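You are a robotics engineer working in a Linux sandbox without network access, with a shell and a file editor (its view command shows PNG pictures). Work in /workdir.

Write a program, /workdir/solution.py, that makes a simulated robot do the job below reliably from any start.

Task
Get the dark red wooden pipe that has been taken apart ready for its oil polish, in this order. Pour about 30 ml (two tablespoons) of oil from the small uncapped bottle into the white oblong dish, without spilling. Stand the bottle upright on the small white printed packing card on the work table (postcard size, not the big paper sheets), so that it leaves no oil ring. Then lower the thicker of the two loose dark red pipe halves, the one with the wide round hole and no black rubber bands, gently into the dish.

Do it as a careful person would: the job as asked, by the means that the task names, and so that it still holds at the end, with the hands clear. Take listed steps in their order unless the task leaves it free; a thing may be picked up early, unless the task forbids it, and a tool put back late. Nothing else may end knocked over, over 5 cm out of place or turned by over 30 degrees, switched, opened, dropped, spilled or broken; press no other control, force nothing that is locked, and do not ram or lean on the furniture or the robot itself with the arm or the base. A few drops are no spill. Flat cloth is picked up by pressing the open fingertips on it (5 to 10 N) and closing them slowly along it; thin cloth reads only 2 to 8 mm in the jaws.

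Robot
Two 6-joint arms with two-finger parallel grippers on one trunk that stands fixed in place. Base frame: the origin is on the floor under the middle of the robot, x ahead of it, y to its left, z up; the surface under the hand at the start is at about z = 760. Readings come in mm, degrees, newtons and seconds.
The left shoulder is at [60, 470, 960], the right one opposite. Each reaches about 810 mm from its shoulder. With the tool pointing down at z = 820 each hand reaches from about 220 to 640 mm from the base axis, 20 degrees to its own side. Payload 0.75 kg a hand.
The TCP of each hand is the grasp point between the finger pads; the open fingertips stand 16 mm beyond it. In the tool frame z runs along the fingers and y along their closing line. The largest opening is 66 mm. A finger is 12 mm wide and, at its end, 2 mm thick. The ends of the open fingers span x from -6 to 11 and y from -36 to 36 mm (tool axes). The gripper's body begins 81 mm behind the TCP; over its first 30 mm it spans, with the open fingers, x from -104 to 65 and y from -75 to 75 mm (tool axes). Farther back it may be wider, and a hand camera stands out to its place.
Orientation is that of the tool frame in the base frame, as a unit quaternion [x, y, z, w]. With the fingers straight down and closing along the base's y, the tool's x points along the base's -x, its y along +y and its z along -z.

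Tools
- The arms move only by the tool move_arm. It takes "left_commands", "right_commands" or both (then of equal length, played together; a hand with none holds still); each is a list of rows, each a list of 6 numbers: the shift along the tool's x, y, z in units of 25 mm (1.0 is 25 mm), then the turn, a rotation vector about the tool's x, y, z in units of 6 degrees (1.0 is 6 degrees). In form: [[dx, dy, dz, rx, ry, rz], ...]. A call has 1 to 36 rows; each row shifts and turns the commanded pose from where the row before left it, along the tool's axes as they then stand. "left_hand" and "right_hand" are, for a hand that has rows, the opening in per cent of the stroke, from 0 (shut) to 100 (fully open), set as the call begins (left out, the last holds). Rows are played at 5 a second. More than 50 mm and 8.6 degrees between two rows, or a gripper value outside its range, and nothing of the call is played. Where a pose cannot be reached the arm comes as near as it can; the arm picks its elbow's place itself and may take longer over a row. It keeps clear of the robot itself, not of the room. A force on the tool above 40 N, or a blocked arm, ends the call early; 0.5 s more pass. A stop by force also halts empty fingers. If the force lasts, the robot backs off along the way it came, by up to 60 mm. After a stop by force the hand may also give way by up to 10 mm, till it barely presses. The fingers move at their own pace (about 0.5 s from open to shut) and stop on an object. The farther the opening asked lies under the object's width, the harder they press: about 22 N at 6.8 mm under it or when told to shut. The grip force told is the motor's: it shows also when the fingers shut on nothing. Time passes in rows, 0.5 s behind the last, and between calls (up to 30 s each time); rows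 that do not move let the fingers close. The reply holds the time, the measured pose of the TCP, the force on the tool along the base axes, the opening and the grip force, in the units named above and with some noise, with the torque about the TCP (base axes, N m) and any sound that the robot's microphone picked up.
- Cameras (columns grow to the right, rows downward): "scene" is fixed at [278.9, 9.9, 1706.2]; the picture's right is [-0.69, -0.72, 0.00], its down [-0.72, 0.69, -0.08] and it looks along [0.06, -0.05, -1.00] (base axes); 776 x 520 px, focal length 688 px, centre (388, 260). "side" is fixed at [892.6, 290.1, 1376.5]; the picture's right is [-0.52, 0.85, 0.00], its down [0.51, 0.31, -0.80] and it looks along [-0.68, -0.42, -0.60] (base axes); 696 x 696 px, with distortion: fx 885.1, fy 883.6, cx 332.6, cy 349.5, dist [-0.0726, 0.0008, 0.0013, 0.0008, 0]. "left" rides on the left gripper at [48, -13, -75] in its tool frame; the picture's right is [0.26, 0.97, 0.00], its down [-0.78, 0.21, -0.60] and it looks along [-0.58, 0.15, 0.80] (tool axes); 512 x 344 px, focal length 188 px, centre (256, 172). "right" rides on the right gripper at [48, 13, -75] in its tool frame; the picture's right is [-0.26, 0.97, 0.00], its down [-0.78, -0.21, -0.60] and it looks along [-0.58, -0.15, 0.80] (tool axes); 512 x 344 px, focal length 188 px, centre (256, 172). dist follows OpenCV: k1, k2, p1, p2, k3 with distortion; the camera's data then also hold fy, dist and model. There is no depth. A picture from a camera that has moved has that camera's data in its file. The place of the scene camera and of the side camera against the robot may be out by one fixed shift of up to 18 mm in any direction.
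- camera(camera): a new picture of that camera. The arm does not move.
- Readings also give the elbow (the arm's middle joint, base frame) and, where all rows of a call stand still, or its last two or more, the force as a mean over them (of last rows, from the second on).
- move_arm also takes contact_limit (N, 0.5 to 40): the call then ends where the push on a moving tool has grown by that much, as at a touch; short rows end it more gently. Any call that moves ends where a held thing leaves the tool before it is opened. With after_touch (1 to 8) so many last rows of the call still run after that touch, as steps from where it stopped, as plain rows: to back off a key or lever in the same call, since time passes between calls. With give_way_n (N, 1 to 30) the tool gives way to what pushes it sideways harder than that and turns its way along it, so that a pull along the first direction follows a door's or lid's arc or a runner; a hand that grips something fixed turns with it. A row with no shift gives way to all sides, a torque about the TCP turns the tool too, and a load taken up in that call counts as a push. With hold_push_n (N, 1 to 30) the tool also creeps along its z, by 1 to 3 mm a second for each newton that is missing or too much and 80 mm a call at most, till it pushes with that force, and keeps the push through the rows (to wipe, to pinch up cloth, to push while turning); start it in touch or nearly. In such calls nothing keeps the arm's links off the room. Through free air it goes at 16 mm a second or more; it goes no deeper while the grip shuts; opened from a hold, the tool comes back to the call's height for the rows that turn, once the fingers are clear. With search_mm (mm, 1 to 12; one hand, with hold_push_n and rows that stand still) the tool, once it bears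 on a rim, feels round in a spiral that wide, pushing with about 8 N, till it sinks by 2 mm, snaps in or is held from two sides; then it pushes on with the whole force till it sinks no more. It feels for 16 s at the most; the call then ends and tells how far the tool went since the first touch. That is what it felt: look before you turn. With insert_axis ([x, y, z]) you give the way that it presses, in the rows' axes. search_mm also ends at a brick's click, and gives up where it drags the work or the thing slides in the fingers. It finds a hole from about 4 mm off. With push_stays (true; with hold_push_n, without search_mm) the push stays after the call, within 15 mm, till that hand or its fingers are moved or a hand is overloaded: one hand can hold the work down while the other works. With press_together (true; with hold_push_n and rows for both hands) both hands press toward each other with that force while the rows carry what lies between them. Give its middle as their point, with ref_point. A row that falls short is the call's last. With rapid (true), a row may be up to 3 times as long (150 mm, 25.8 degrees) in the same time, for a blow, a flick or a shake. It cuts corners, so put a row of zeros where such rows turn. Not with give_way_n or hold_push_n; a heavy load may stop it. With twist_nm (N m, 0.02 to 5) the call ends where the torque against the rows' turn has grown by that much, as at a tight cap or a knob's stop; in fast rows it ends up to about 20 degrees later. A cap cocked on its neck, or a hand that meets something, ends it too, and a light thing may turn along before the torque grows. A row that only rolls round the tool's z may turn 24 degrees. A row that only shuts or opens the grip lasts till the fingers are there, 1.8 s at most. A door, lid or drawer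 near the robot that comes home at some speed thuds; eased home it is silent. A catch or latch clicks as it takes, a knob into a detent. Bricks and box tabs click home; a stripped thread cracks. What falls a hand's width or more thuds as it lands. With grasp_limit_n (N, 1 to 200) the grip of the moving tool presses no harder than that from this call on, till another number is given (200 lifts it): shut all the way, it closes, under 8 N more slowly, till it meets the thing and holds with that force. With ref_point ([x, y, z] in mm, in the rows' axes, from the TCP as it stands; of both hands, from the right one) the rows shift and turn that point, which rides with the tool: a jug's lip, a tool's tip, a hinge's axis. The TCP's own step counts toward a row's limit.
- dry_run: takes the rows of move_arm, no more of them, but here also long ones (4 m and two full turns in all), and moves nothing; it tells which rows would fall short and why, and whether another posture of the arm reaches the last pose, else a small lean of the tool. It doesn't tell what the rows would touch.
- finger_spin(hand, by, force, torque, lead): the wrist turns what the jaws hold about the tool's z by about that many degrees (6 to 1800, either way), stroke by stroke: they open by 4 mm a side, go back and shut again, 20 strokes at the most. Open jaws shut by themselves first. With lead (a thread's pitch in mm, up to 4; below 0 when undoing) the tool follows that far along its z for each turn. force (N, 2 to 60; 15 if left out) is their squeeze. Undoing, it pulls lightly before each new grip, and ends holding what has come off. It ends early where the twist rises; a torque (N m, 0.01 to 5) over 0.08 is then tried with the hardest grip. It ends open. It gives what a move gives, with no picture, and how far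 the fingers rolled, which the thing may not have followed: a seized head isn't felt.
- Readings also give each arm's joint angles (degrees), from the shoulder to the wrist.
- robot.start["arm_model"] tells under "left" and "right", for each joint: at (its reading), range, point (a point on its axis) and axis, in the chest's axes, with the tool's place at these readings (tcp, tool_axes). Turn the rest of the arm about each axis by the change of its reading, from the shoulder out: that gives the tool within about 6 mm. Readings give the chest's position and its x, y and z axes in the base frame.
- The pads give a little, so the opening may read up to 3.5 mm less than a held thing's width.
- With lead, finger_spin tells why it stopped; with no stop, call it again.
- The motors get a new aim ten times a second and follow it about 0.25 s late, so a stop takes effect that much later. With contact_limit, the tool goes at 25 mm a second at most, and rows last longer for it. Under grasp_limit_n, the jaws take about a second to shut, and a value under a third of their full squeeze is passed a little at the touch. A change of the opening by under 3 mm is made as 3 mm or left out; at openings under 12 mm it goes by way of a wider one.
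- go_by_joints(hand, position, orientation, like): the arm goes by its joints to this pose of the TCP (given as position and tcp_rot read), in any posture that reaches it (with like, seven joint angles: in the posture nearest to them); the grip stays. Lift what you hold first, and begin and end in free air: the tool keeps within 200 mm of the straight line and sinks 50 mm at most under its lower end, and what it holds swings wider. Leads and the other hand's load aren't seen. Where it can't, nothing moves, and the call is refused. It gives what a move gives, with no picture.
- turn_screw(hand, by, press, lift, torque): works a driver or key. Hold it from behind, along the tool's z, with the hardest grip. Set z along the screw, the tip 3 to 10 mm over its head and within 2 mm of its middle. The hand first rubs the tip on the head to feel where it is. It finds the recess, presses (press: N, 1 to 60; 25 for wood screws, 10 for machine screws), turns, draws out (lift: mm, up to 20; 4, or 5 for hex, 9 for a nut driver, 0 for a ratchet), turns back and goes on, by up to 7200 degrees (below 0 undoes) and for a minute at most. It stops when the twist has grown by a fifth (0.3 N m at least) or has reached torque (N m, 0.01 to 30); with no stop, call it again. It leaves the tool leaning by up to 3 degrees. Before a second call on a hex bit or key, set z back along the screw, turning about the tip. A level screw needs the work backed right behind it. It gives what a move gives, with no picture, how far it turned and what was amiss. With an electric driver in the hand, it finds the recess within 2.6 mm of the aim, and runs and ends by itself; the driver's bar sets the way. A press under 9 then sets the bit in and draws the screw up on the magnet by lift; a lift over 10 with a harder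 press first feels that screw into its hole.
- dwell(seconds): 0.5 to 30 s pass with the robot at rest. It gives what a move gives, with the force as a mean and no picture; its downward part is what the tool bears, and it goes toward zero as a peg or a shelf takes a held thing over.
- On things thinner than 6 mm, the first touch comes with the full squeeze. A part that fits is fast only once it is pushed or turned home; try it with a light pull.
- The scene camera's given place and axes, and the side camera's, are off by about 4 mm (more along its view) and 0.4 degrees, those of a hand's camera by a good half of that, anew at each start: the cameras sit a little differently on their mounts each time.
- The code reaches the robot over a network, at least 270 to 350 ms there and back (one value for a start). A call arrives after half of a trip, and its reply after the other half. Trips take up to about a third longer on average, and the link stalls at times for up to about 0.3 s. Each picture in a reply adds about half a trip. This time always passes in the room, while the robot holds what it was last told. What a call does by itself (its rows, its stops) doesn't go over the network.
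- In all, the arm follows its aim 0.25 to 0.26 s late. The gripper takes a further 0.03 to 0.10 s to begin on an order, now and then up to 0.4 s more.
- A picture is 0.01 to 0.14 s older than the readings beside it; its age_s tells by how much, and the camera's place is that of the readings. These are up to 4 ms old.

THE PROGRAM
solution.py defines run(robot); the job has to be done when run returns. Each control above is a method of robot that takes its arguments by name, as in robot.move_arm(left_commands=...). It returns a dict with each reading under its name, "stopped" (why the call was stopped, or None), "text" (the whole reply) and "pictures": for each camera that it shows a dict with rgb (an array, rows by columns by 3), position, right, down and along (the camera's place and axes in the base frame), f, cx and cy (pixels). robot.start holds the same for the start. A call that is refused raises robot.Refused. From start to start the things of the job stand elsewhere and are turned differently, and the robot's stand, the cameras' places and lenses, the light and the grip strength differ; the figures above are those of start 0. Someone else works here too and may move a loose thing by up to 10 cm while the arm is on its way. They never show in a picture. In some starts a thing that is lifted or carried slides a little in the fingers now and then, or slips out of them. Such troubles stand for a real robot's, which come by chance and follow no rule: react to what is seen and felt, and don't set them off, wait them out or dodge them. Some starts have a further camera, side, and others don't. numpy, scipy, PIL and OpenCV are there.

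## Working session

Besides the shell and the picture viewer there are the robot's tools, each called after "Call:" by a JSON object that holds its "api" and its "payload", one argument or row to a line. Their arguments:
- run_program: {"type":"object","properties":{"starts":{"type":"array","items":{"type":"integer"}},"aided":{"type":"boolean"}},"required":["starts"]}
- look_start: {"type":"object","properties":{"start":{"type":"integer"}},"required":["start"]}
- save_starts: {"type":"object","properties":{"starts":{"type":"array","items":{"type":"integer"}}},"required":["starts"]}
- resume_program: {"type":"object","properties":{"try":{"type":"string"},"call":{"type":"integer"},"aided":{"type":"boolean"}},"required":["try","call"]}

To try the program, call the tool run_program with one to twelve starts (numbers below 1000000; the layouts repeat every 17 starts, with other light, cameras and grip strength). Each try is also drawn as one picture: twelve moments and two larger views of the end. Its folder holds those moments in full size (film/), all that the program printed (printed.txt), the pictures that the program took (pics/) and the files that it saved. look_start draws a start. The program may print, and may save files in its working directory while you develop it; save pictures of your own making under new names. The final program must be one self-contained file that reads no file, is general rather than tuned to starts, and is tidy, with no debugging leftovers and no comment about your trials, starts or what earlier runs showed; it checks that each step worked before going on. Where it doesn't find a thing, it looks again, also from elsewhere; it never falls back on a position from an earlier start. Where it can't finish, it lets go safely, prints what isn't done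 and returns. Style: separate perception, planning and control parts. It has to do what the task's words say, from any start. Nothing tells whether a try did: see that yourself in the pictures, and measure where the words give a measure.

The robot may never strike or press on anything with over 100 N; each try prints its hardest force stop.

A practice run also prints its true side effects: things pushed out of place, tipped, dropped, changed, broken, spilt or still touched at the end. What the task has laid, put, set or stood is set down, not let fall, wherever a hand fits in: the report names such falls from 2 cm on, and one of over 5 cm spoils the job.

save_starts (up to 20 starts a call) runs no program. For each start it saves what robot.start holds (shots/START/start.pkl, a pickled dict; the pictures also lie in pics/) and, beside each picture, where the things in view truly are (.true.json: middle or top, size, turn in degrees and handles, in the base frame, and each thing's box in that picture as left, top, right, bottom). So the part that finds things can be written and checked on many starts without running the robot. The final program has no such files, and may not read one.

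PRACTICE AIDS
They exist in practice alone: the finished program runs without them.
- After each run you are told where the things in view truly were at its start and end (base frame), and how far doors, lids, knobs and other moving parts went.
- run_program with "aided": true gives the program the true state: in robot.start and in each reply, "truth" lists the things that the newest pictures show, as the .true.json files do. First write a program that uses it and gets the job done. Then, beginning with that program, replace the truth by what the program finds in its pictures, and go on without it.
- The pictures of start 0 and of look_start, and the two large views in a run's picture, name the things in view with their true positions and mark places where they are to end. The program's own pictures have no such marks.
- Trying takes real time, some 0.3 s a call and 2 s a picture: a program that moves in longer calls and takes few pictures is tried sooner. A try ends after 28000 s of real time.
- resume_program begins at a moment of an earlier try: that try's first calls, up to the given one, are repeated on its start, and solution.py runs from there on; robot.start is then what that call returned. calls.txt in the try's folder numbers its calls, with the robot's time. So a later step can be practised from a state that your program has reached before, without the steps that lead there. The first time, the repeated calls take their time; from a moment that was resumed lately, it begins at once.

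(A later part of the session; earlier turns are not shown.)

```bash
cd /workdir; cat src/a_base.py src/c_planning.py
```

```text
"""Oil a wooden pipe: pour 30 ml into the dish, stand the bottle on the card, lay the pipe bowl in the dish.

The file has three parts. Perception fits the known shapes of the things to the pictures, and with
them the errors of the arms' joint readings. Planning picks grips, spots and paths that keep clear
of everything. Control moves the arms, and checks each step before it goes on.
Lengths are in mm, angles in radians, places in the robot's base frame.
"""
import itertools
from collections import namedtuple
from functools import lru_cache

import cv2
import numpy as np
from scipy import ndimage
from scipy.spatial import cKDTree
from scipy.spatial.transform import Rotation

DEG = np.pi / 180
UP = np.array([0.0, 0.0, 1.0])
HANDS = ("left", "right")
OTHER = dict(zip(HANDS, HANDS[::-1]))

OIL_WANTED = 30.0          # ml
PUDDLE_DEPTH = 2.5         # the depth to which the oil spreads on a flat floor
TABLE_Z = 760.0
FULL_OPENING = 66.0

DISH_HALF = (112.0, 55.0)
DISH_RIM_HALF = (110.2, 52.4)
DISH_FLOOR_HALF = (100.0, 43.0)
DISH_FLOOR_Z, DISH_RIM_Z, DISH_CONTENTS_Z = 4.0, 16.0, 28.0
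CARD_HALF, CARD_Z = (63.5, 38.0), 1.8
BOTTLE_RADIUS, BOTTLE_HEIGHT, SHOULDER_Z = 23.0, 123.0, 90.0
WALL_RADIUS, OIL_RADIUS, OIL_BOTTOM_Z = 22.3, 20.8, 3.0
RING_RADIUS, RING_THICKNESS, RING_Z = 11.6, 3.2, 108.0
BOWL_HALF = (22.2, 12.7)   # a wedge, tall at its -x end, where the hole is
BOWL_TALL, BOWL_LOW = 34.7, 22.6
BOWL_PINS = (-14.0, 20.0)  # how far its brass pins reach to either side
HOLE_X, HOLE_RADIUS = -7.6, 7.3


class Failure(Exception):
    """A step that cannot be done."""


class Setback(Failure):
    """A step that did not work, and may be tried again."""


def unit(v):
    v = np.asarray(v, float)
    return v / np.maximum(np.linalg.norm(v, axis=-1, keepdims=True), 1e-12)


def turn(rotvec):
    return cv2.Rodrigues(np.asarray(rotvec, float))[0]


def yawed(angle):
    return turn(UP * angle)


def rotvec(matrix):
    return Rotation.from_matrix(matrix).as_rotvec()


def bearing(v):
    return np.arctan2(v[1], v[0])


class Pose(namedtuple("Pose", "p R")):
    """A place and an orientation; the columns of R are the frame's axes."""

    def apply(self, points):
        return np.asarray(points, float) @ self.R.T + self.p

    def inverse(self):
        return Pose(-self.R.T @ self.p, self.R.T)

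    def __matmul__(self, other):
        return Pose(self.apply(other.p), self.R @ other.R)

    def shifted(self, by):
        return Pose(self.p + by, self.R)

    def to(self, goal):
        """The shift and the rotation vector that lead to the goal."""
        return np.concatenate([goal.p - self.p, rotvec(goal.R @ self.R.T)])


def small_move(six):
    return Pose(np.asarray(six[:3], float), turn(six[3:]))


def read_pose(reading, hand):
    return Pose(np.array(reading[hand + "_position"], float),
                Rotation.from_quat(reading[hand + "_tcp_rot"]).as_matrix())


def slab(*sections):
    """The corners of a convex body, from its cross-sections (z, least x, most x, least y, most y)."""
    return np.array([[x, y, z] for z, x0, x1, y0, y1 in sections for x in (x0, x1) for y in (y0, y1)], float)


def block(xs, ys, zs):
    return slab((zs[0], *xs, *ys), (zs[1], *xs, *ys))


PLATFORM = block((-300, 187), (-700, 700), (780, 852))
PALM = [block((-30, 28), (-75, 75), (-135, -81)), block((-125, -30), (-26, 26), (-155, -92)),
        block((28, 65), (-25, 25), (-97, -73)), block((-35, 35), (-35, 35), (-220, -135))]


def fingers(opening):
    y = opening / 2
    tip, middle, root = (17, -7, 10, y, y + 4), (-35, -20, 20, y, y + 22), (-81, -32, 32, y, y + 34)
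    return [body * [1, side, 1] for body in (slab(tip, middle), slab(middle, root)) for side in (-1, 1)]


class Chain:
    """The kinematics of one arm: waist, shoulder, elbow, forearm roll, wrist pitch and wrist roll."""

    FOREARM_ROLL = 3
    LEVER = np.array([1.0, 1.0, 1.0, 120.0, 120.0, 120.0])

    def __init__(self, start, hand):
        model = start["arm_model"][hand]
        chest = Pose(np.array(start["chest position"], float), np.array(start["chest axes"], float).T)
        limits = np.radians(model["range"])
        self.hand = hand
        self.moving = np.flatnonzero(limits[:, 1] > limits[:, 0])
        self.limits = limits[self.moving] + [5 * DEG, -5 * DEG]
        self.zero = np.radians(model["at"])[self.moving]
        self.points = chest.apply(np.array(model["point"])[self.moving])
        self.axes = unit(np.array(model["axis"])[self.moving] @ chest.R.T)
        self.tool = Pose(chest.apply(model["tcp"]),
                         Rotation.from_matrix(chest.R @ np.array(model["tool_axes"]).T).as_matrix())
        self.shoulder = self.points[1]

    def read(self, reading):
        return np.radians(reading[self.hand + "_joint angles"])[self.moving]

    def links(self, q):
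        """The tool's pose, and a point and the direction of each joint's axis."""
        pose, points, axes = Pose(np.zeros(3), np.eye(3)), [], []
        for point, axis, angle in zip(self.points, self.axes, q - self.zero):
            points.append(pose.apply(point))
            axes.append(pose.R @ axis)
            step = turn(axis * angle)
            pose = pose @ Pose(point - step @ point, step)
        return pose @ self.tool, np.array(points), np.array(axes)

    def pose(self, q):
        return self.links(q)[0]

    def limbs(self, q):
        """The upper arm and the forearm as convex bodies."""
        _, points, axes = self.links(q)
        frames = [(points[1], points[2], 55), (points[2], points[4], 40)]
        return [Pose(a, np.column_stack([axes[2], np.cross(unit(b - a), axes[2]), unit(b - a)])).apply(
            block((-half, half), (-half, half), (-25, np.linalg.norm(b - a) + 25))) for a, b, half in frames]

    def step(self, q, error, roll_damping):
        """The change of the joints that makes good a small error of the tool's pose."""
        pose, points, axes = self.links(q)
        slopes = np.vstack([np.cross(axes, pose.p - points).T, axes.T]) * self.LEVER[:, None]
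        damping = np.full(6, 4.0)
        damping[self.FOREARM_ROLL] = roll_damping
        return np.linalg.solve(slopes.T @ slopes + np.diag(damping ** 2), slopes.T @ (error * self.LEVER))

    def solve(self, goal):
        """The joints that reach the goal, without rolling the forearm if that will do; None if out of reach."""
        swing = bearing(goal.apply(-100 * UP) - self.shoulder) - bearing(self.points[4] - self.shoulder)
        q = np.array([self.zero[0] + swing * np.sign(self.axes[0, 2]), 25 * DEG, 100 * DEG, 0, 0, 0])
        for roll_damping in (1e6, 4.0):
            for _ in range(20):
                error = self.pose(q).to(goal)
                step = self.step(q, error, roll_damping)
                if np.abs(step).max() < 2e-4:
                    break
                q = np.clip(q + step * min(1, 0.7 / np.abs(step).max()), *self.limits.T)
            if np.linalg.norm(error[:3]) < 0.6 and np.linalg.norm(error[3:]) < 1.5 * DEG:
                return q
        return None


# ======================================================================================
# Planning
# ======================================================================================

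Grip = namedtuple("Grip", "hand tool opening")          # the tool's pose in the thing's frame
Pour = namedtuple("Pour", "spot side pitch height")     # the spot is in the dish's frame

BOTTLE_GRIP_Z, BOWL_GRIP = 52.0, np.array([-11.5, 0.0, 24.0])
BOWL_OPENING = 47.0
FINGER_MIDDLE = np.array([2.5, 0.0, 0.0])
STANDOFF = 100.0           # how far before a grip the straight approach begins
CARRY_HEIGHT = 50.0        # of a load's underside over the table
POUR_FOOT_HEIGHT = 60.0    # of the bottle's foot over the table, while it is over the dish
FIRST_TILT, LAST_TILT = 70 * DEG, 100 * DEG
POUR_TILTS = (85 * DEG, LAST_TILT, FIRST_TILT, 40 * DEG, 0)    # the tilts to keep room for, the usual one first


@lru_cache(maxsize=None)
def gripper_points(opening):
    """Points strewn over the gripper, in the tool's frame."""
    points = []
    for corners in fingers(opening) + PALM:
        counts = [int(np.linalg.norm(corners[k] - corners[0]) / 22) + 2 for k in (4, 2, 1)]
        grid = np.stack(np.meshgrid(*[np.linspace(0, 1, count) for count in counts])).reshape(3, -1)
        points.append(np.column_stack([ndimage.map_coordinates(corners[:, k].reshape(2, 2, 2), grid, order=1)
                                       for k in range(3)]))
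    return np.vstack(points)


def block_distance(points, corners):
    """From each point to an upright block."""
    low, high = corners.min(0), corners.max(0)
    beyond = np.maximum(low - points, points - high)
    return np.linalg.norm(np.maximum(beyond, 0), axis=1) + np.minimum(beyond.max(1), 0)


def pointing(heading, pitch, roll):
    """The tool's orientation, with its fingers pitched down from the level heading."""
    return yawed(heading) @ turn([0, np.pi / 2 + pitch, 0]) @ yawed(roll)


def backed_off(tool, distance):
    return tool.shifted(distance * (0.2 * UP - tool.R[:, 2]))


class Planner:
    """Chooses poses and paths, as true joint angles, for the world as it is known."""

    SOLIDS = {"dish": DISH_BLOCK,
              "bowl": block((-BOWL_HALF[0], BOWL_HALF[0]), BOWL_PINS, (0, BOWL_TALL))}

    def __init__(self, world):
        self.world = world
        self.chains = world.chains

    def arm_points(self, hand, q, opening=None):
        """Points on the arm, and how far the arm reaches round each."""
        tool, joints, _ = self.chains[hand].links(q)
        gripper = tool.apply(gripper_points(round(opening or self.world.opening(hand))))
        limbs = np.vstack([np.linspace(joints[2], joints[4], 8), np.linspace(joints[1], joints[2], 8)[3:]])
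        return np.vstack([gripper, limbs]), np.concatenate([np.zeros(len(gripper)), np.full(len(limbs), 50.0)])

    def clearance(self, hand, q, ignore=(), opening=None):
        """The least gap between the arm with its load and everything else; "load" and things may be ignored."""
        world, load = self.world, self.world.load(hand)
        points, radii = self.arm_points(hand, q, opening)
        if load and "load" not in ignore:
            carried = (self.chains[hand].pose(q) @ world.in_hand(load)).apply(HULLS[load])
            points, radii = np.vstack([points, carried]), np.concatenate([radii, np.zeros(len(carried))])
        gaps = [points[:, 2] - world.table, block_distance(points, PLATFORM)]
        for name in set(world.floors) - set(ignore) - {"card"}:
            local = world.pose(name).inverse().apply(points)
            if name == "bottle":
                local[:, 0], local[:, 1] = np.hypot(local[:, 0], local[:, 1]), 0
            gaps.append(block_distance(local, self.SOLIDS.get(name, BOTTLE_CORNERS)))
        if "arm" not in ignore:
            gaps.append(self.arm_gaps(points, OTHER[hand], world.joints(OTHER[hand])))
        return (np.min(gaps, 0) - radii).min()

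    def arm_gaps(self, points, hand, q):
        others, radii = self.arm_points(hand, q)
        distances, nearest = cKDTree(others).query(points)
        return distances - radii[nearest] - 15

    def in_plane(self, hand, rider, target, pitch, roll):
        """The tool's pose in the arm's own upright plane that brings a point of the tool's frame to the target."""
        offset = pointing(0, pitch, roll) @ rider
        reach = target - self.chains[hand].shoulder
        heading = bearing(reach) - np.arcsin(np.clip(offset[1] / np.hypot(*reach[:2]), -1, 1))
        return Pose(target - yawed(heading) @ offset, pointing(heading, pitch, roll))

    def route(self, hand, goal):
        """Joint angles to pass through on the way to the goal, over things if they are in the way."""
        chain, start = self.chains[hand], self.world.joints(hand)
        needed = min(20, self.clearance(hand, start) - 3, self.clearance(hand, goal) - 3)
        ends = [[[]] + [[raised] for raised in (chain.solve(chain.pose(q).shifted(h * UP)) for h in (40, 100, 170))
                        if raised is not None] for q in (start, goal)]
        for i, j in sorted(np.ndindex(*map(len, ends)), key=sum):
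            way = [start] + ends[0][i] + ends[1][j] + [goal]
            if all(self.clearance(hand, q) >= needed for a, b in zip(way, way[1:])
                   for q in np.linspace(a, b, int(np.abs(b - a).max() / (4 * DEG)) + 2)[1:]):
                return way[1:]
        raise Setback(f"there is no free way for the {hand} arm")

    def reach(self, hand, tool):
        q = self.chains[hand].solve(tool)
        if q is None:
            raise Setback(f"the {hand} arm cannot reach far enough")
        return q

    def gap_at(self, hand, tools, **options):
        """The least clearance at these poses of the tool; far below zero if one is out of reach."""
        least = np.inf
        for tool in tools:
            q = self.chains[hand].solve(tool)
            if q is None:
                return -1e3
            least = min(least, self.clearance(hand, q, **options))
        return least

    def rest(self, hand):
        """The tool's pose out of the way of the work and of the scene camera."""
        place = np.array([340.0, 0.85 * self.chains[hand].shoulder[1], self.world.table + 300])
        if self.world.load(hand) == "bottle":
            return self.bottle_at(place - 190 * UP)
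        return self.in_plane(hand, np.zeros(3), place, 90 * DEG, 0)

    def view(self, hand, target, distance, pitch, roll):
        """The tool's pose that shows the target to the hand's camera, clear of the fingers."""
        return self.in_plane(hand, self.world.mounts[hand].apply(distance * unit([0, -0.42, 1])), target, pitch, roll)

    def views(self, hand, target):
        """Some different views of the target, with a wide berth round the arm."""
        for pitch, roll in ((85, 30), (60, -30), (70, 0), (50, 25)):
            for distance in (310, 370, 430):
                tool = self.view(hand, target, distance, pitch * DEG, roll * DEG)
                if self.gap_at(hand, [tool]) > 55:
                    yield tool
                    break

    def search_views(self, hand):
        """Views from high up that together cover the work area."""
        side = np.sign(self.chains[hand].shoulder[1])
        for (x, y), pitch in itertools.product(((420, 60), (370, 220), (480, -110)), (80, 62)):
            tool = self.view(hand, np.array([x, side * y, self.world.table]), 380, pitch * DEG, 0)
            if self.gap_at(hand, [tool]) > 90:
                yield tool

    def nearest_hands(self, place):
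        return sorted(HANDS, key=lambda hand: np.linalg.norm(place - self.chains[hand].shoulder))

    def approach_gap(self, name, grip):
        tool = self.world.pose(name) @ grip.tool
        return self.gap_at(grip.hand, [backed_off(tool, d) for d in (0, STANDOFF / 2, STANDOFF)],
                           ignore=(name, "arm"), opening=grip.opening)

    def bottle_grip(self):
        """A grip round the bottle's middle, as level as its surroundings allow."""
        bottle, options = self.world.pose("bottle"), []
        for rank, hand in enumerate(self.nearest_hands(bottle.p)):
            for pitch, swing in itertools.product((30, 36, 44, 52, 60), (0, -12, 12, -24, 24, -36, 36)):
                tool = bottle.inverse() @ self.in_plane(hand, -3 * UP, bottle.p + BOTTLE_GRIP_Z * UP, pitch * DEG, 0)
                grip = Grip(hand, Pose(np.zeros(3), yawed(swing * DEG)) @ tool, FULL_OPENING)
                cost = pitch + 0.3 * abs(swing) + 30 * rank
                if all(cost < other for other, _ in options):
                    gap = self.approach_gap("bottle", grip)
                    options += [(cost + 2 * max(0, 20 - gap), grip)] if gap > 4 else []
        if not options:
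            raise Failure("there is no room to grip the bottle")
        return min(options, key=lambda option: option[0])[1]

    def bottle_at(self, target, rider=0.0, tilt=0.0, side=0, pitch=None):
        """The tool's pose that brings a point on the held bottle's axis to the target, tilted by the wrist's roll."""
        bottle = self.world.in_hand("bottle")
        axis = bottle.R[:, 2]
        level = np.arcsin(-axis[2])
        pitch = level if pitch is None else level + (pitch - level) * min(1, tilt / FIRST_TILT)
        swing = np.arccos(np.clip((np.cos(tilt) + np.sin(pitch) * axis[2]) / (np.cos(level) * np.cos(pitch)), -1, 1))
        return self.in_plane(self.world.held["bottle"][0], bottle.apply(rider * UP), target, pitch,
                             side * swing - bearing(-axis))

    def holding(self, name, place, height):
        """The tool's pose with the held thing this high over the place."""
        return place.shifted(height * UP) @ self.world.in_hand(name).inverse()

    def bottle_place(self):
        """The held bottle's pose on the middle of the card."""
        return self.bottle_at(self.world.pose("card").p + CARD_Z * UP) @ self.world.in_hand("bottle")

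    def pouring(self, pour, tilt):
        """The tool's pose with the bottle's mouth over the spot, and its foot clear of the dish."""
        foot_below_mouth = BOTTLE_HEIGHT * np.cos(tilt) + BOTTLE_RADIUS * np.sin(tilt)
        mouth = self.world.pose("dish").apply(pour.spot)
        mouth[2] = self.world.table + max(pour.height, POUR_FOOT_HEIGHT + foot_below_mouth)
        return self.bottle_at(mouth, BOTTLE_HEIGHT, tilt, pour.side, pour.pitch)

    def pour(self, floor, scene, spot=None):
        """Where and how to pour: over bare floor well inside the dish, low, and in the scene camera's view."""
        hand, options = self.world.held["bottle"][0], []
        chain = self.chains[hand]
        inside = (DISH_FLOOR_HALF - np.abs(floor.cells[..., :2])).min(-1)
        merit = np.minimum(floor.room + 10, inside) - 0.04 * np.linalg.norm(
            self.world.pose("dish").apply(floor.cells) - chain.shoulder, axis=-1)
        ranked = floor.cells.reshape(-1, 3)[np.argsort(-merit.ravel())]
        nearer = [cell for cell in ranked[:1500] if abs(cell[0]) < abs(ranked[0, 0]) - 40 and floor.lookup(floor.room, cell) > 14]
        for place in [spot] if spot is not None else [ranked[0]] + nearer[:1]:
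            for side, pitch in itertools.product((-1, 1), (28, 18, 8, 0)):
                for height in range(88, 135, 9):
                    pour = Pour(place, side, pitch * DEG, height)
                    tools = [self.pouring(pour, tilt) for tilt in POUR_TILTS]
                    gap = self.gap_at(hand, tools, ignore=("arm",))
                    if gap > 14:
                        q = chain.solve(tools[0])
                        seen = floor.in_view(scene, self.world.eye(scene), self.world.bodies(hand, q))
                        awkward = max(0, 10 - abs(q[4]) / DEG) + max(0, 45 - q[2] / DEG)
                        options.append((height + 2 * awkward - 40 * seen[floor.floor].mean(), pour))
                    if gap > 14 or gap < -100:
                        break
            if options:
                return min(options, key=lambda option: option[0])[1]
        raise Failure("there is no way to pour into the dish")

    def side_views(self, hand, name, postures):
        """Views of a thing (distance, tool, joints) that keep clear of the other arm in each of these postures."""
        for distance, pitch, roll in itertools.product((250, 320, 390), (28, 40, 55, 70), (-45, 0, 45)):
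            tool = self.view(hand, self.world.pose(name).p, distance, pitch * DEG, roll * DEG)
            q = self.chains[hand].solve(tool)
            if q is not None and self.clearance(hand, q, ignore=("arm",)) > 45:
                points = self.arm_points(hand, q)[0]
                if all(self.arm_gaps(points, OTHER[hand], posture).min() > 45 for posture in postures):
                    yield distance, tool, q

    def watch(self, hand, floor, pour, scene, lens):
        """A view of the dish for the free hand that shows what the pouring arm hides from the scene camera."""
        world, pourer = self.world, OTHER[hand]
        postures = [self.reach(pourer, self.pouring(pour, tilt)) for tilt in POUR_TILTS]
        screens = world.bodies(pourer, postures[0])
        covered = floor.in_view(scene, world.eye(scene), screens)
        options = []
        for distance, tool, q in self.side_views(hand, "dish", postures):
            own = floor.in_view(lens, tool @ world.mounts[hand], screens + [tool.apply(f) for f in fingers(FULL_OPENING)])
            left = covered & floor.in_view(scene, world.eye(scene), world.bodies(hand, q))
            options.append(((own | left).sum() + 0.5 * own.sum() - distance, tool))
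        return max(options, key=lambda option: option[0])[1] if options else None

    def witness(self, hand, name, lens):
        """A view for the free hand, steep if it can be, that shows most of a thing that the other arm is over."""
        world, options = self.world, []
        pose, posture = world.pose(name), world.joints(OTHER[hand])
        outline = pose.apply(np.vstack([edge.points for edge in SHAPES[name](500 * UP)]))
        for distance, tool, _ in self.side_views(hand, name, [posture]):
            eye = tool @ world.mounts[hand]
            screens = world.bodies(OTHER[hand], posture) + [tool.apply(f) for f in fingers(world.opening(hand))]
            seen = lens.sample(lens.shadow(eye, screens), lens.project(eye, outline)) < 0.5
            options.append((seen.mean() + 2 * min(unit(eye.p - pose.p)[2], 0.7) - distance / 1000, tool))
        return max(options, key=lambda option: option[0])[1] if options else None

    def bowl_places(self, floor):
        """Poses for the bowl in the dish's frame with room for the fingers, the roomiest first."""
        outline = np.vstack([self.SOLIDS["bowl"][:4] * scale for scale in (1, 0.5, (0, 1, 0), (1, 0, 0))]
                            + [BOWL_GRIP + [x, side * (BOWL_OPENING / 2 + 3), 0] for x in (-12, 12) for side in (-1, 1)])
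        spots, places = floor.cells[floor.room > 12], []
        for yaw in np.arange(24) * 15 * DEG:
            room = floor.lookup(floor.room, spots[:, None] + outline @ yawed(yaw).T).min(1)
            ease = room + 0.02 * floor.lookup(floor.room, spots)
            places += [(room[i], Pose(spots[i], yawed(yaw))) for i in np.argsort(-ease)[:1] if room[i] > 0]
        return sorted(places, key=lambda place: -place[0])

    def bowl_place(self, grip, floor):
        """The best pose in the dish's frame for a bowl held like this, with its merit; None if there is none."""
        dish, best = self.world.pose("dish"), None
        for room, place in self.bowl_places(floor):
            if best and room < best[0]:
                break
            tool = dish @ place @ grip.tool
            gap = self.gap_at(grip.hand, [tool.shifted(1.3 * CARRY_HEIGHT * UP), backed_off(tool, STANDOFF / 2), tool.shifted(20 * UP)],
                              ignore=("dish", "bowl", "load", "arm"), opening=grip.opening)
            merit = room - max(0, 25 - gap)
            if gap > 8 and (best is None or merit > best[0]):
                best = (merit, place)
        return best

    def bowl_grip(self, floor):
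        """A grip across the bowl's tall end, leaning as little as the reach to the dish allows."""
        for hand in self.nearest_hands(self.world.pose("bowl").p):
            options = []
            for lean, flip in itertools.product((0, -12, 12, -24, 24), (0, np.pi)):
                tool = Pose(BOWL_GRIP, pointing(0, (90 + lean) * DEG, flip)) @ Pose(-FINGER_MIDDLE, np.eye(3))
                grip = Grip(hand, tool, BOWL_OPENING)
                gap = self.approach_gap("bowl", grip)
                place = self.bowl_place(grip, floor) if gap > -8 else None
                if place:
                    wrist = self.reach(hand, self.world.pose("bowl") @ grip.tool)[5]
                    options.append((place[0] + min(gap, 5) - 0.2 * abs(lean) - abs(wrist), grip))
            if options:
                return max(options, key=lambda option: option[0])[1]
        raise Failure("there is no way to take the pipe bowl to the dish")
```

```bash
cd /workdir; grep -v "^nudge" runs/018_start241/dbg.txt | cut -c1-180 | sed -n 150,300p; cat runs/018_start241/printed.txt; ls runs/018_start241 runs/018_start241/film
```

```text
observe: #157 right bowl. dishX card. off=[-1.4  0.6 -0.9  3.3  1.8 -1.5] z=758.8
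follow: 5 r t=315.8 p=[442.9 137.4  94.5] lack=[ 1.1 -0.   4.3] 1.1d q=[ 58.  55.  69.  -1. -15.  79.] F=[-9.1, -16.1, 6.1] w=43.6
follow: #159 bottle True slide=[ 4.4 -0.7  6.6] [ 0.2 -6.4 -1. ]
observe: #159 right bowl. dish+[482.8  65.1] card. off=[-1.4  0.6 -1.   3.4  1.7 -1.6] z=758.9
observe: #161 scene dish+[482.8  65.1] z=758.9
oil: [0.  1.2] tint=[-0.9_-0.3__0.3] [-5.5_-4.6_-3.2]
observe: #164 scene dish+[482.8  65.1] z=758.9
oil: [0. 0.] tint=[-0.6__0.___0.5] [-0.9__0.___0.8]
observe: #167 scene dish+[482.8  65.1] z=758.9
oil: [0. 0.] tint=[-0.6__0.___0.4] [-1.__-0.2__0.5]
observe: #170 scene dish+[482.8  65.1] z=758.9
oil: [0. 0.] tint=[-0.6_-0.___0.5] [-0.8_-0.1__0.7]
observe: #173 scene dish+[482.8  65.1] z=758.9
oil: [0. 0.] tint=[-0.6__0.___0.5] [-0.8_-0.1__0.7]
observe: #176 scene dish+[482.8  65.1] z=758.9
oil: [0. 0.] tint=[-0.6__0.___0.6] [-0.9_-0.___0.7]
observe: #179 scene dish+[482.8  65.1] z=758.9
oil: [0. 0.] tint=[-0.7_-0.___0.6] [-1.__-0.2__0.6]
observe: #182 scene dish+[482.8  65.1] z=758.9
oil: [1. 1.] tint=[-0.6__0.1__0.9] [-1.1_-0.___1.3]
observe: #185 scene dish+[482.8  65.1] z=758.9
oil: [4.6 4.6] tint=[-0.5__0.2_18.1] [-0.8__0.2_17.6]
observe: #188 scene dish+[482.8  65.1] z=758.9
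oil: [4.7 4.7] tint=[-0.4__0.3_17.2] [-1.__-0.__16.8]
observe: #191 scene dish+[482.8  65.1] z=758.9
oil: [4.7 4.8] tint=[-0.5__0.2_16.7] [-0.8__0.2_16.3]
roll: t=351.9 3.12 -> 3.14 tilt=86.7
observe: #195 scene dish+[482.8  65.1] z=758.9
oil: [16.6 17.1] tint=[-0.3__0.7_19.9] [-0.5__7.4_22.1]
observe: #198 scene dish+[482.8  65.1] z=758.9
oil: [18.1 18.4] tint=[-0.3__0.8_19._] [-0.5_11.8_21.9]
observe: #201 scene dish+[482.8  65.1] z=758.9
oil: [18.3 18.7] tint=[-0.3__0.7_18.7] [-0.5_12.8_21.2]
roll: t=363.8 1.22 -> 1.29 tilt=87.7
observe: #205 scene dish+[482.8  65.1] z=758.9
oil: [19.4 19.8] tint=[-0.3__0.9_21.4] [-0.5_17.3_23.8]
observe: #208 scene dish+[482.8  65.1] z=758.9
oil: [21.1 21.3] tint=[-0.3__2.2_21.5] [-0.3_19.__24._]
observe: #211 scene dish+[482.8  65.1] z=758.9
oil: [22.7 22.9] tint=[-0.3_13.6_20.1] [-0.2_19.2_22.7]
roll: t=375.8 1.65 -> 1.55 tilt=89.1
observe: #215 scene dish+[482.8  65.1] z=758.9
oil: [25.5 25.5] tint=[-0.2_18.2_22.1] [-0.__20.7_25.4]
observe: #218 scene dish+[482.8  65.1] z=758.9
oil: [26.8 26.9] tint=[-0.2_19.2_21.7] [_0.2_21.4_24.3]
observe: #221 scene dish+[482.8  65.1] z=758.9
oil: [27.2 27.2] tint=[-0.1_19.3_20.8] [_0.3_21.3_23.7]
roll: t=387.9 0.46 -> 0.89 tilt=89.7
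observe: #225 scene dish+[482.8  65.1] z=758.9
oil: [27.4 27.5] tint=[-0.2_20.1_22.7] [_0.4_22.3_25.4]
observe: #228 scene dish+[482.8  65.1] z=758.9
oil: [27.6 27.7] tint=[-0.1_20.1_21.7] [_0.5_22.2_24.7]
observe: #231 scene dish+[482.8  65.1] z=758.9
oil: [27.8 27.9] tint=[-0.1_19.8_21.5] [_0.7_22.1_24.4]
follow: 4 r t=404.3 p=[470.3  80.2 110.9] lack=[ 3.5 -1.6  6.3] 0.9d q=[53. 46. 70.  1. 11. -0.] F=[-0.4, 0.8, -10.7] w=43.6
follow: #235 bottle True slide=[ 3.7 -0.6 10.3] [ 0.4 -8.9 -1.3]
observe: #235 right bowl. dish. card. off=[-1.4  0.6 -0.9  3.4  1.8 -1.6] z=758.9
follow: 1 r t=413.9 p=[ 506.2 -155.2  106.2] lack=[ 3.  -2.   4.6] 0.9d q=[ 35.  25. 110.  -1.  -6.   3.] F=[12.2, 10.0, -7.6] w=43.6
observe: #237 scene dish+[482.8  65.1] z=758.9
oil: [28.2 28.2] tint=[_0.2_19.7_21._] [_1.3_22.1_24.4]
follow: 4 l t=418.6 p=[289.7 259.9 212.6] lack=[-1.   0.7  0.5] 0.2d q=[ 42. -31. 150.   1.  11. -46.] F=[9.0, -10.4, -2.2] w=66.0
follow: 1 l t=422.7 p=[339.4 399.4 297.3] lack=[0.6 0.2 1.6] 0.7d q=[ 14. -14. 105.   1.  88.  -1.] F=[-10.8, 2.5, -8.2] w=66.0
follow: 1 r t=424.1 p=[ 505.9 -156.   107.9] lack=[ 3.3 -1.1  2.9] 0.6d q=[ 35.  25. 110.  -2.  -6.   3.] F=[8.6, 6.1, -5.7] w=43.6
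observe: #242 scene bowl+[356.3  44.8] dish+[482.8  65.1] card+[ 512.4 -156.2] z=758.9
follow: #243 bottle True slide=[ 3.9 -0.7 10.3] [ 0.4 -9.  -1.3]
observe: #243 right bowl. dish. card. off=[-1.4  0.6 -0.9  3.4  1.8 -1.6] z=758.9
follow: #244 bottle True slide=[ 3.9 -0.7 10.2] [ 0.3 -9.1 -1.3]
observe: #244 right bowl. dish. card. off=[-1.4  0.6 -0.9  3.4  1.8 -1.6] z=758.9
follow: #246 bottle True slide=[ 3.9 -0.7 10.3] [ 0.3 -9.  -1.3]
observe: #246 right bowl. dish. card+[ 512.3 -156.3] off=[-1.3  0.7 -1.   3.2  1.6 -1.7] z=758.8
grip: right 66.0 w=65.5 g=0.0
follow: 4 r t=444.8 p=[ 443.5 -198.   142.4] lack=[ 1.3 -3.2 -0.2] 0.6d q=[ 35.  10. 127.  -3.  -8.   5.] F=[10.7, 8.6, -9.0] w=65.5
follow: 1 r t=449.3 p=[ 341.1 -396.1  297. ] lack=[-1.1 -3.3  1.8] 0.8d q=[ 14. -13. 105.   1.  88.  -0.] F=[2.5, 0.8, -7.9] w=65.5
observe: #256 scene bowl+[357.   44.8] dish+[483.6  65. ] card+[ 513.  -156.4] bottle+[ 507.  -155.9] z=758.8
observe: #257 scene bowl+[357.   44.8] dish+[483.6  65. ] card+[ 513.  -156.4] bottle+[ 506.9 -155.9] z=758.8
bowl_grip: left z [  0.   0. -10.] gap 7 [2.2s]
follow: 1 l t=457.1 p=[355.9  57.7 142.1] lack=[ 1.1 -3.9  0.7] 0.4d q=[ 54.  34.  70.  -0.  76. -35.] F=[-11.0, 16.6, -0.4] w=66.0
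observe: #259 scene bowl+[357.   44.8] dish+[483.6  65. ] card+[ 513.  -156.4] bottle+[ 506.9 -155.9] z=758.8
observe: #260 left bowl+[357.   44.8] dish. card. bottle+[ 506.9 -155.9] off=[-0.1 -0.4  0.6 -1.2  1.5 -1.5] z=758.8
follow: 2 l t=461.5 p=[357.3  55.2  81.8] lack=[-0.2 -1.4  1. ] 0.4d q=[ 54.  39.  74.  -0.  68. -35.] F=[1.1, -2.3, 5.3] w=66.0
grip: left 47.0 w=46.9 g=0.0
observe: #263 scene bowlX dish+[483.6  65. ] card+[ 513.  -156.4] bottle+[ 506.9 -155.9] z=758.8
follow: 4 l t=468.5 p=[356.7  55.2 198.1] lack=[ 0.5 -0.6  2.2] 0.3d q=[ 54.  33.  61.  -0.  87. -35.] F=[-1.5, 2.1, -8.5] w=46.9
follow: 1 l t=472.1 p=[340.6 399.1 299. ] lack=[-0.6  0.5 -0.2] 0.6d q=[ 14. -13. 104.   0.  89.  -1.] F=[13.0, -3.0, 4.8] w=46.9
observe: #266 scene dish+[483.6  65. ] card+[ 513.  -156.4] bottle+[ 506.9 -155.9] z=758.8
discover: bowl scene True [2.3s]
observe: #268 scene dish+[483.6  65. ] card+[ 513.  -156.4] bottle+[ 506.9 -155.9] bowl+[357.1  44.7] z=758.8
bowl_grip: left z [  0.   0. -10.] gap 7 [2.1s]
grip: left 66.0 w=66.0 g=0.0
follow: 1 l t=484.9 p=[356.9  57.6 140.5] lack=[ 0.2 -3.9  2.2] 0.4d q=[ 54.  34.  70.  -0.  76. -36.] F=[-11.8, 17.0, -0.6] w=66.0
observe: #271 scene dish+[483.6  65. ] card+[ 513.  -156.4] bottle+[ 506.9 -155.9] bowl+[357.1  44.7] z=758.8
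observe: #272 left dish. card. bottle+[ 506.9 -155.9] bowl+[357.1  44.7] off=[-0.1 -0.3  0.6 -1.2  1.5 -1.5] z=758.8
follow: 2 l t=489.2 p=[357.5  55.3  81.8] lack=[-0.4 -1.5  1. ] 0.6d q=[ 54.  39.  73.  -0.  68. -36.] F=[2.4, -3.2, 5.6] w=66.0
grip: left 47.0 w=46.9 g=0.0
observe: #275 scene dish+[483.7  65. ] card+[ 513.  -156.4] bottle+[ 506.9 -155.9] bowlX z=758.8
observe: #276 left dish. card. bottle. bowl+[357.2  44.6] off=[-0.2 -0.3  0.6 -1.   1.3 -1.7] z=758.8
follow: 2 l t=495.1 p=[356.8  55.8  37.8] lack=[ 0.4 -2.1 -0.7] 0.5d q=[ 54.  43.  76.   0.  62. -36.] F=[3.2, -4.8, 4.7] w=46.9
observe: #278 scene dish+[483.7  64.9] card+[ 513.1 -156.5] bottle+[ 507. -156.] bowl. z=758.8
observe: #279 left dish. card. bottle. bowl+[357.3  44.6] off=[-0.1 -0.2  0.6 -1.1  1.3 -1.9] z=758.8
grip: left 0 w=25.3 g=32.8
follow: #284 bowl True slide=[ 0.2 -0.4 -0.1] [-0.1  0.3 -0.3]
observe: #284 left dish. card. bottle. off=[-0.1 -0.4  0.6 -1.1  1.4 -1.8] z=758.8
follow: 2 l t=506.9 p=[354.8  55.7  70.2] lack=[ 0.7 -1.   1.1] 0.6d q=[ 55.  40.  74.  -0.  67. -36.] F=[-1.6, 1.6, -9.6] w=25.3
follow: #286 bowl True slide=[ 0.2 -0.4 -0.1] [-0.2  0.3 -0.3]
observe: #286 left dish. card. bottle. off=[-0.1 -0.4  0.6 -1.1  1.5 -1.7] z=758.8
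follow: 1 l t=519.1 p=[484.4 128.   71.9] lack=[1.2 0.6 2.9] 0.5d q=[  39.   47.   60.    0.   73. -157.] F=[-19.4, 14.4, 0.3] w=25.3
observe: #289 scene dish+[483.9  64.8] card+[ 513.2 -156.7] bottle+[ 507.1 -156.1] z=758.8
follow: #290 bowl True slide=[ 3.  -0.3  0.1] [-0.6  0.7 -0.4]
observe: #290 left dish+[483.7  64.9] card. bottle. off=[-0.3 -0.3  0.6 -1.1  1.7 -1.5] z=758.8
follow: #291 bowl True slide=[ 3.1 -0.5 -0.1] [-0.6  0.6 -0.4]
observe: #291 left dish+[483.4  65.1] card. bottle. off=[-0.3 -0.3  0.6 -1.   1.8 -1.5] z=758.7
follow: #293 bowl True slide=[ 3.2 -0.5 -0.4] [-0.6  0.6 -0.4]
observe: #293 left dish. card. bottle. off=[-0.3 -0.3  0.6 -1.   1.7 -1.5] z=758.7
grip: left 47.0 w=47.2 g=0.0
follow: 4 l t=542.0 p=[482.8 128.5 138.8] lack=[ 0.3 -0.7  2.3] 0.2d q=[  39.   43.   55.   -0.   82. -157.] F=[-1.7, 1.3, -8.2] w=47.2
follow: 1 l t=549.0 p=[341.5 399.5 296.9] lack=[-1.5  0.1  1.8] 0.8d q=[ 14. -13. 105.   1.  88.  -1.] F=[12.4, -3.7, 4.5] w=47.2
observe: #304 scene dish+[483.6  64.8] card+[ 513.  -156.6] bottle+[ 506.9 -156. ] bowl+[476.6 130.5] z=758.7
Trying again, as the bottle slid in the fingers.
Trying again, as the bottle slid in the fingers.
Trying again, as the bottle slid in the fingers.
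Trying again, as the bottle slid in the fingers.
The dish holds about 29 ml of oil.
Trying again, as the bowl is not seen where it was.
The job is done.
runs/018_start241:
calls.txt
dbg.txt
film
film.png
log.pkl
pics
printed.txt
solution.py

runs/018_start241/film:
00_0s.png
01_58s.png
02_160s.png
03_276s.png
04_328s.png
05_355s.png
06_382s.png
07_398s.png
08_450s.png
09_473s.png
10_495s.png
11_550s.png
```

View /workdir/runs/018_start241/film.png

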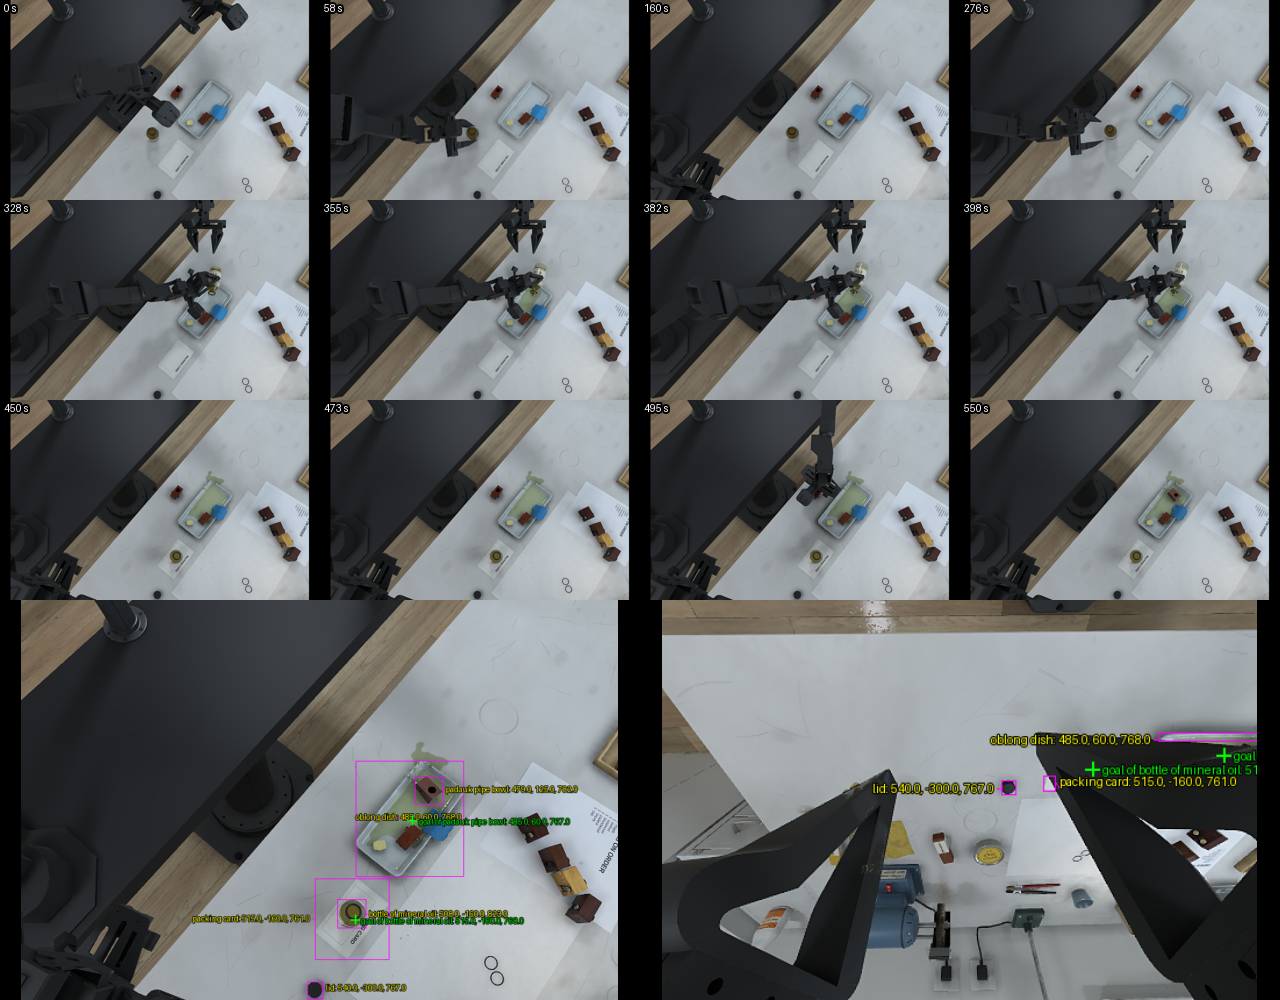

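```bash
cd /workdir; ls runs/018_start241/pics | head -80; sed -n 28,75p runs/018_start241/calls.txt | cut -c1-220; cat dev/t15.py
```

```text
000_left.json
000_left.png
000_right.json
000_right.png
000_scene.json
000_scene.png
000_side.json
000_side.png
004_scene.json
004_scene.png
005_scene.json
005_scene.png
006_scene.json
006_scene.png
007_scene.json
007_scene.png
008_scene.json
008_scene.png
011_left.json
011_left.png
013_left.json
013_left.png
017_right.json
017_right.png
020_right.json
020_right.png
022_scene.json
022_scene.png
023_scene.json
023_scene.png
026_scene.json
026_scene.png
027_right.json
027_right.png
029_scene.json
029_scene.png
030_right.json
030_right.png
032_scene.json
032_scene.png
033_right.json
033_right.png
036_right.json
036_right.png
039_right.json
039_right.png
042_right.json
042_right.png
044_right.json
044_right.png
055_scene.json
055_scene.png
056_scene.json
056_scene.png
059_scene.json
059_scene.png
060_right.json
060_right.png
062_scene.json
062_scene.png
063_right.json
063_right.png
065_scene.json
065_scene.png
066_right.json
066_right.png
069_right.json
069_right.png
072_right.json
072_right.png
074_right.json
074_right.png
077_right.json
077_right.png
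091_scene.json
091_scene.png
092_scene.json
092_scene.png
094_scene.json
094_scene.png
28 54.0 s camera
29 55.8 s move_arm
30 57.9 s move_arm
31 58.2 s camera
32 61.6 s move_arm
33 62.0 s camera
34 65.5 s move_arm
35 65.8 s camera
36 70.0 s move_arm
37 70.3 s camera
38 78.9 s move_arm
39 81.0 s move_arm
40 82.6 s move_arm
41 83.9 s move_arm
42 85.9 s move_arm
43 89.4 s move_arm
44 93.6 s move_arm
45 94.0 s camera
46 94.9 s camera
47 100.7 s move_arm
48 101.1 s camera
49 101.9 s camera
50 104.8 s move_arm
51 105.2 s camera
52 106.0 s camera
53 108.5 s move_arm
54 108.8 s camera
55 109.6 s camera
56 111.5 s move_arm
57 113.5 s move_arm
58 113.9 s camera
59 117.4 s move_arm
60 117.8 s camera
61 121.1 s move_arm
62 121.5 s camera
63 126.3 s move_arm
64 126.7 s camera
65 130.1 s move_arm
66 132.0 s move_arm
67 133.6 s move_arm
68 135.3 s move_arm
69 137.0 s move_arm
70 138.4 s move_arm
71 140.5 s move_arm
72 148.7 s move_arm
73 155.5 s move_arm
74 159.5 s move_arm
75 159.8 s camera
from replay import *
run=sys.argv[1]; want=list(map(int,sys.argv[2:]))
st,rec=records(run)
ims=[]
for n in want:
    m,k,r=rec[n-1]; ims.append(cv2.resize(np.ascontiguousarray(r['pictures'][k['camera']]['rgb'][:,:,::-1]),None,fx=2,fy=2,interpolation=cv2.INTER_CUBIC))
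mont(ims,2,'/workdir/viz/a.png',900,want)
```

```bash
cd /workdir; sed -n 150,240p runs/018_start241/calls.txt | tr '\n' ';' | cut -c1-2500; cd dev; python3 t15.py 018_start241 162 183 186 196 216 232 2>&1 | tail -3
```

```text
150 297.2 s move_arm;151 297.6 s camera;152 298.7 s camera;153 299.3 s camera;154 305.4 s move_arm;155 305.8 s camera;156 307.1 s camera;157 307.9 s camera;158 315.8 s move_arm;159 316.2 s camera;160 319.3 s move_arm;161 319.6 s camera;162 320.2 s camera;163 321.9 s move_arm;164 322.2 s camera;165 322.8 s camera;166 324.8 s move_arm;167 325.1 s camera;168 325.7 s camera;169 327.5 s move_arm;170 327.8 s camera;171 328.4 s camera;172 330.2 s move_arm;173 330.5 s camera;174 331.1 s camera;175 332.7 s move_arm;176 333.0 s camera;177 333.6 s camera;178 335.7 s move_arm;179 336.1 s camera;180 336.7 s camera;181 338.2 s move_arm;182 338.6 s camera;183 339.2 s camera;184 341.9 s dwell;185 342.2 s camera;186 342.8 s camera;187 345.5 s dwell;188 345.8 s camera;189 346.4 s camera;190 349.2 s dwell;191 349.5 s camera;192 350.1 s camera;193 351.9 s move_arm;194 354.2 s dwell;195 354.6 s camera;196 355.1 s camera;197 357.8 s dwell;198 358.1 s camera;199 358.7 s camera;200 361.4 s dwell;201 361.7 s camera;202 362.3 s camera;203 363.8 s move_arm;204 366.2 s dwell;205 366.5 s camera;206 367.1 s camera;207 369.8 s dwell;208 370.1 s camera;209 370.6 s camera;210 373.4 s dwell;211 373.7 s camera;212 374.3 s camera;213 375.8 s move_arm;214 378.2 s dwell;215 378.5 s camera;216 379.1 s camera;217 381.7 s dwell;218 382.1 s camera;219 382.6 s camera;220 385.3 s dwell;221 385.6 s camera;222 386.2 s camera;223 387.9 s move_arm;224 390.2 s dwell;225 390.6 s camera;226 391.2 s camera;227 393.8 s dwell;228 394.2 s camera;229 394.8 s camera;230 397.6 s dwell;231 398.0 s camera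;232 398.7 s camera;233 404.3 s move_arm;234 407.1 s dwell;235 407.4 s camera;236 413.9 s move_arm;237 414.2 s camera;238 414.8 s camera;239 418.6 s move_arm;240 422.7 s move_arm;
```

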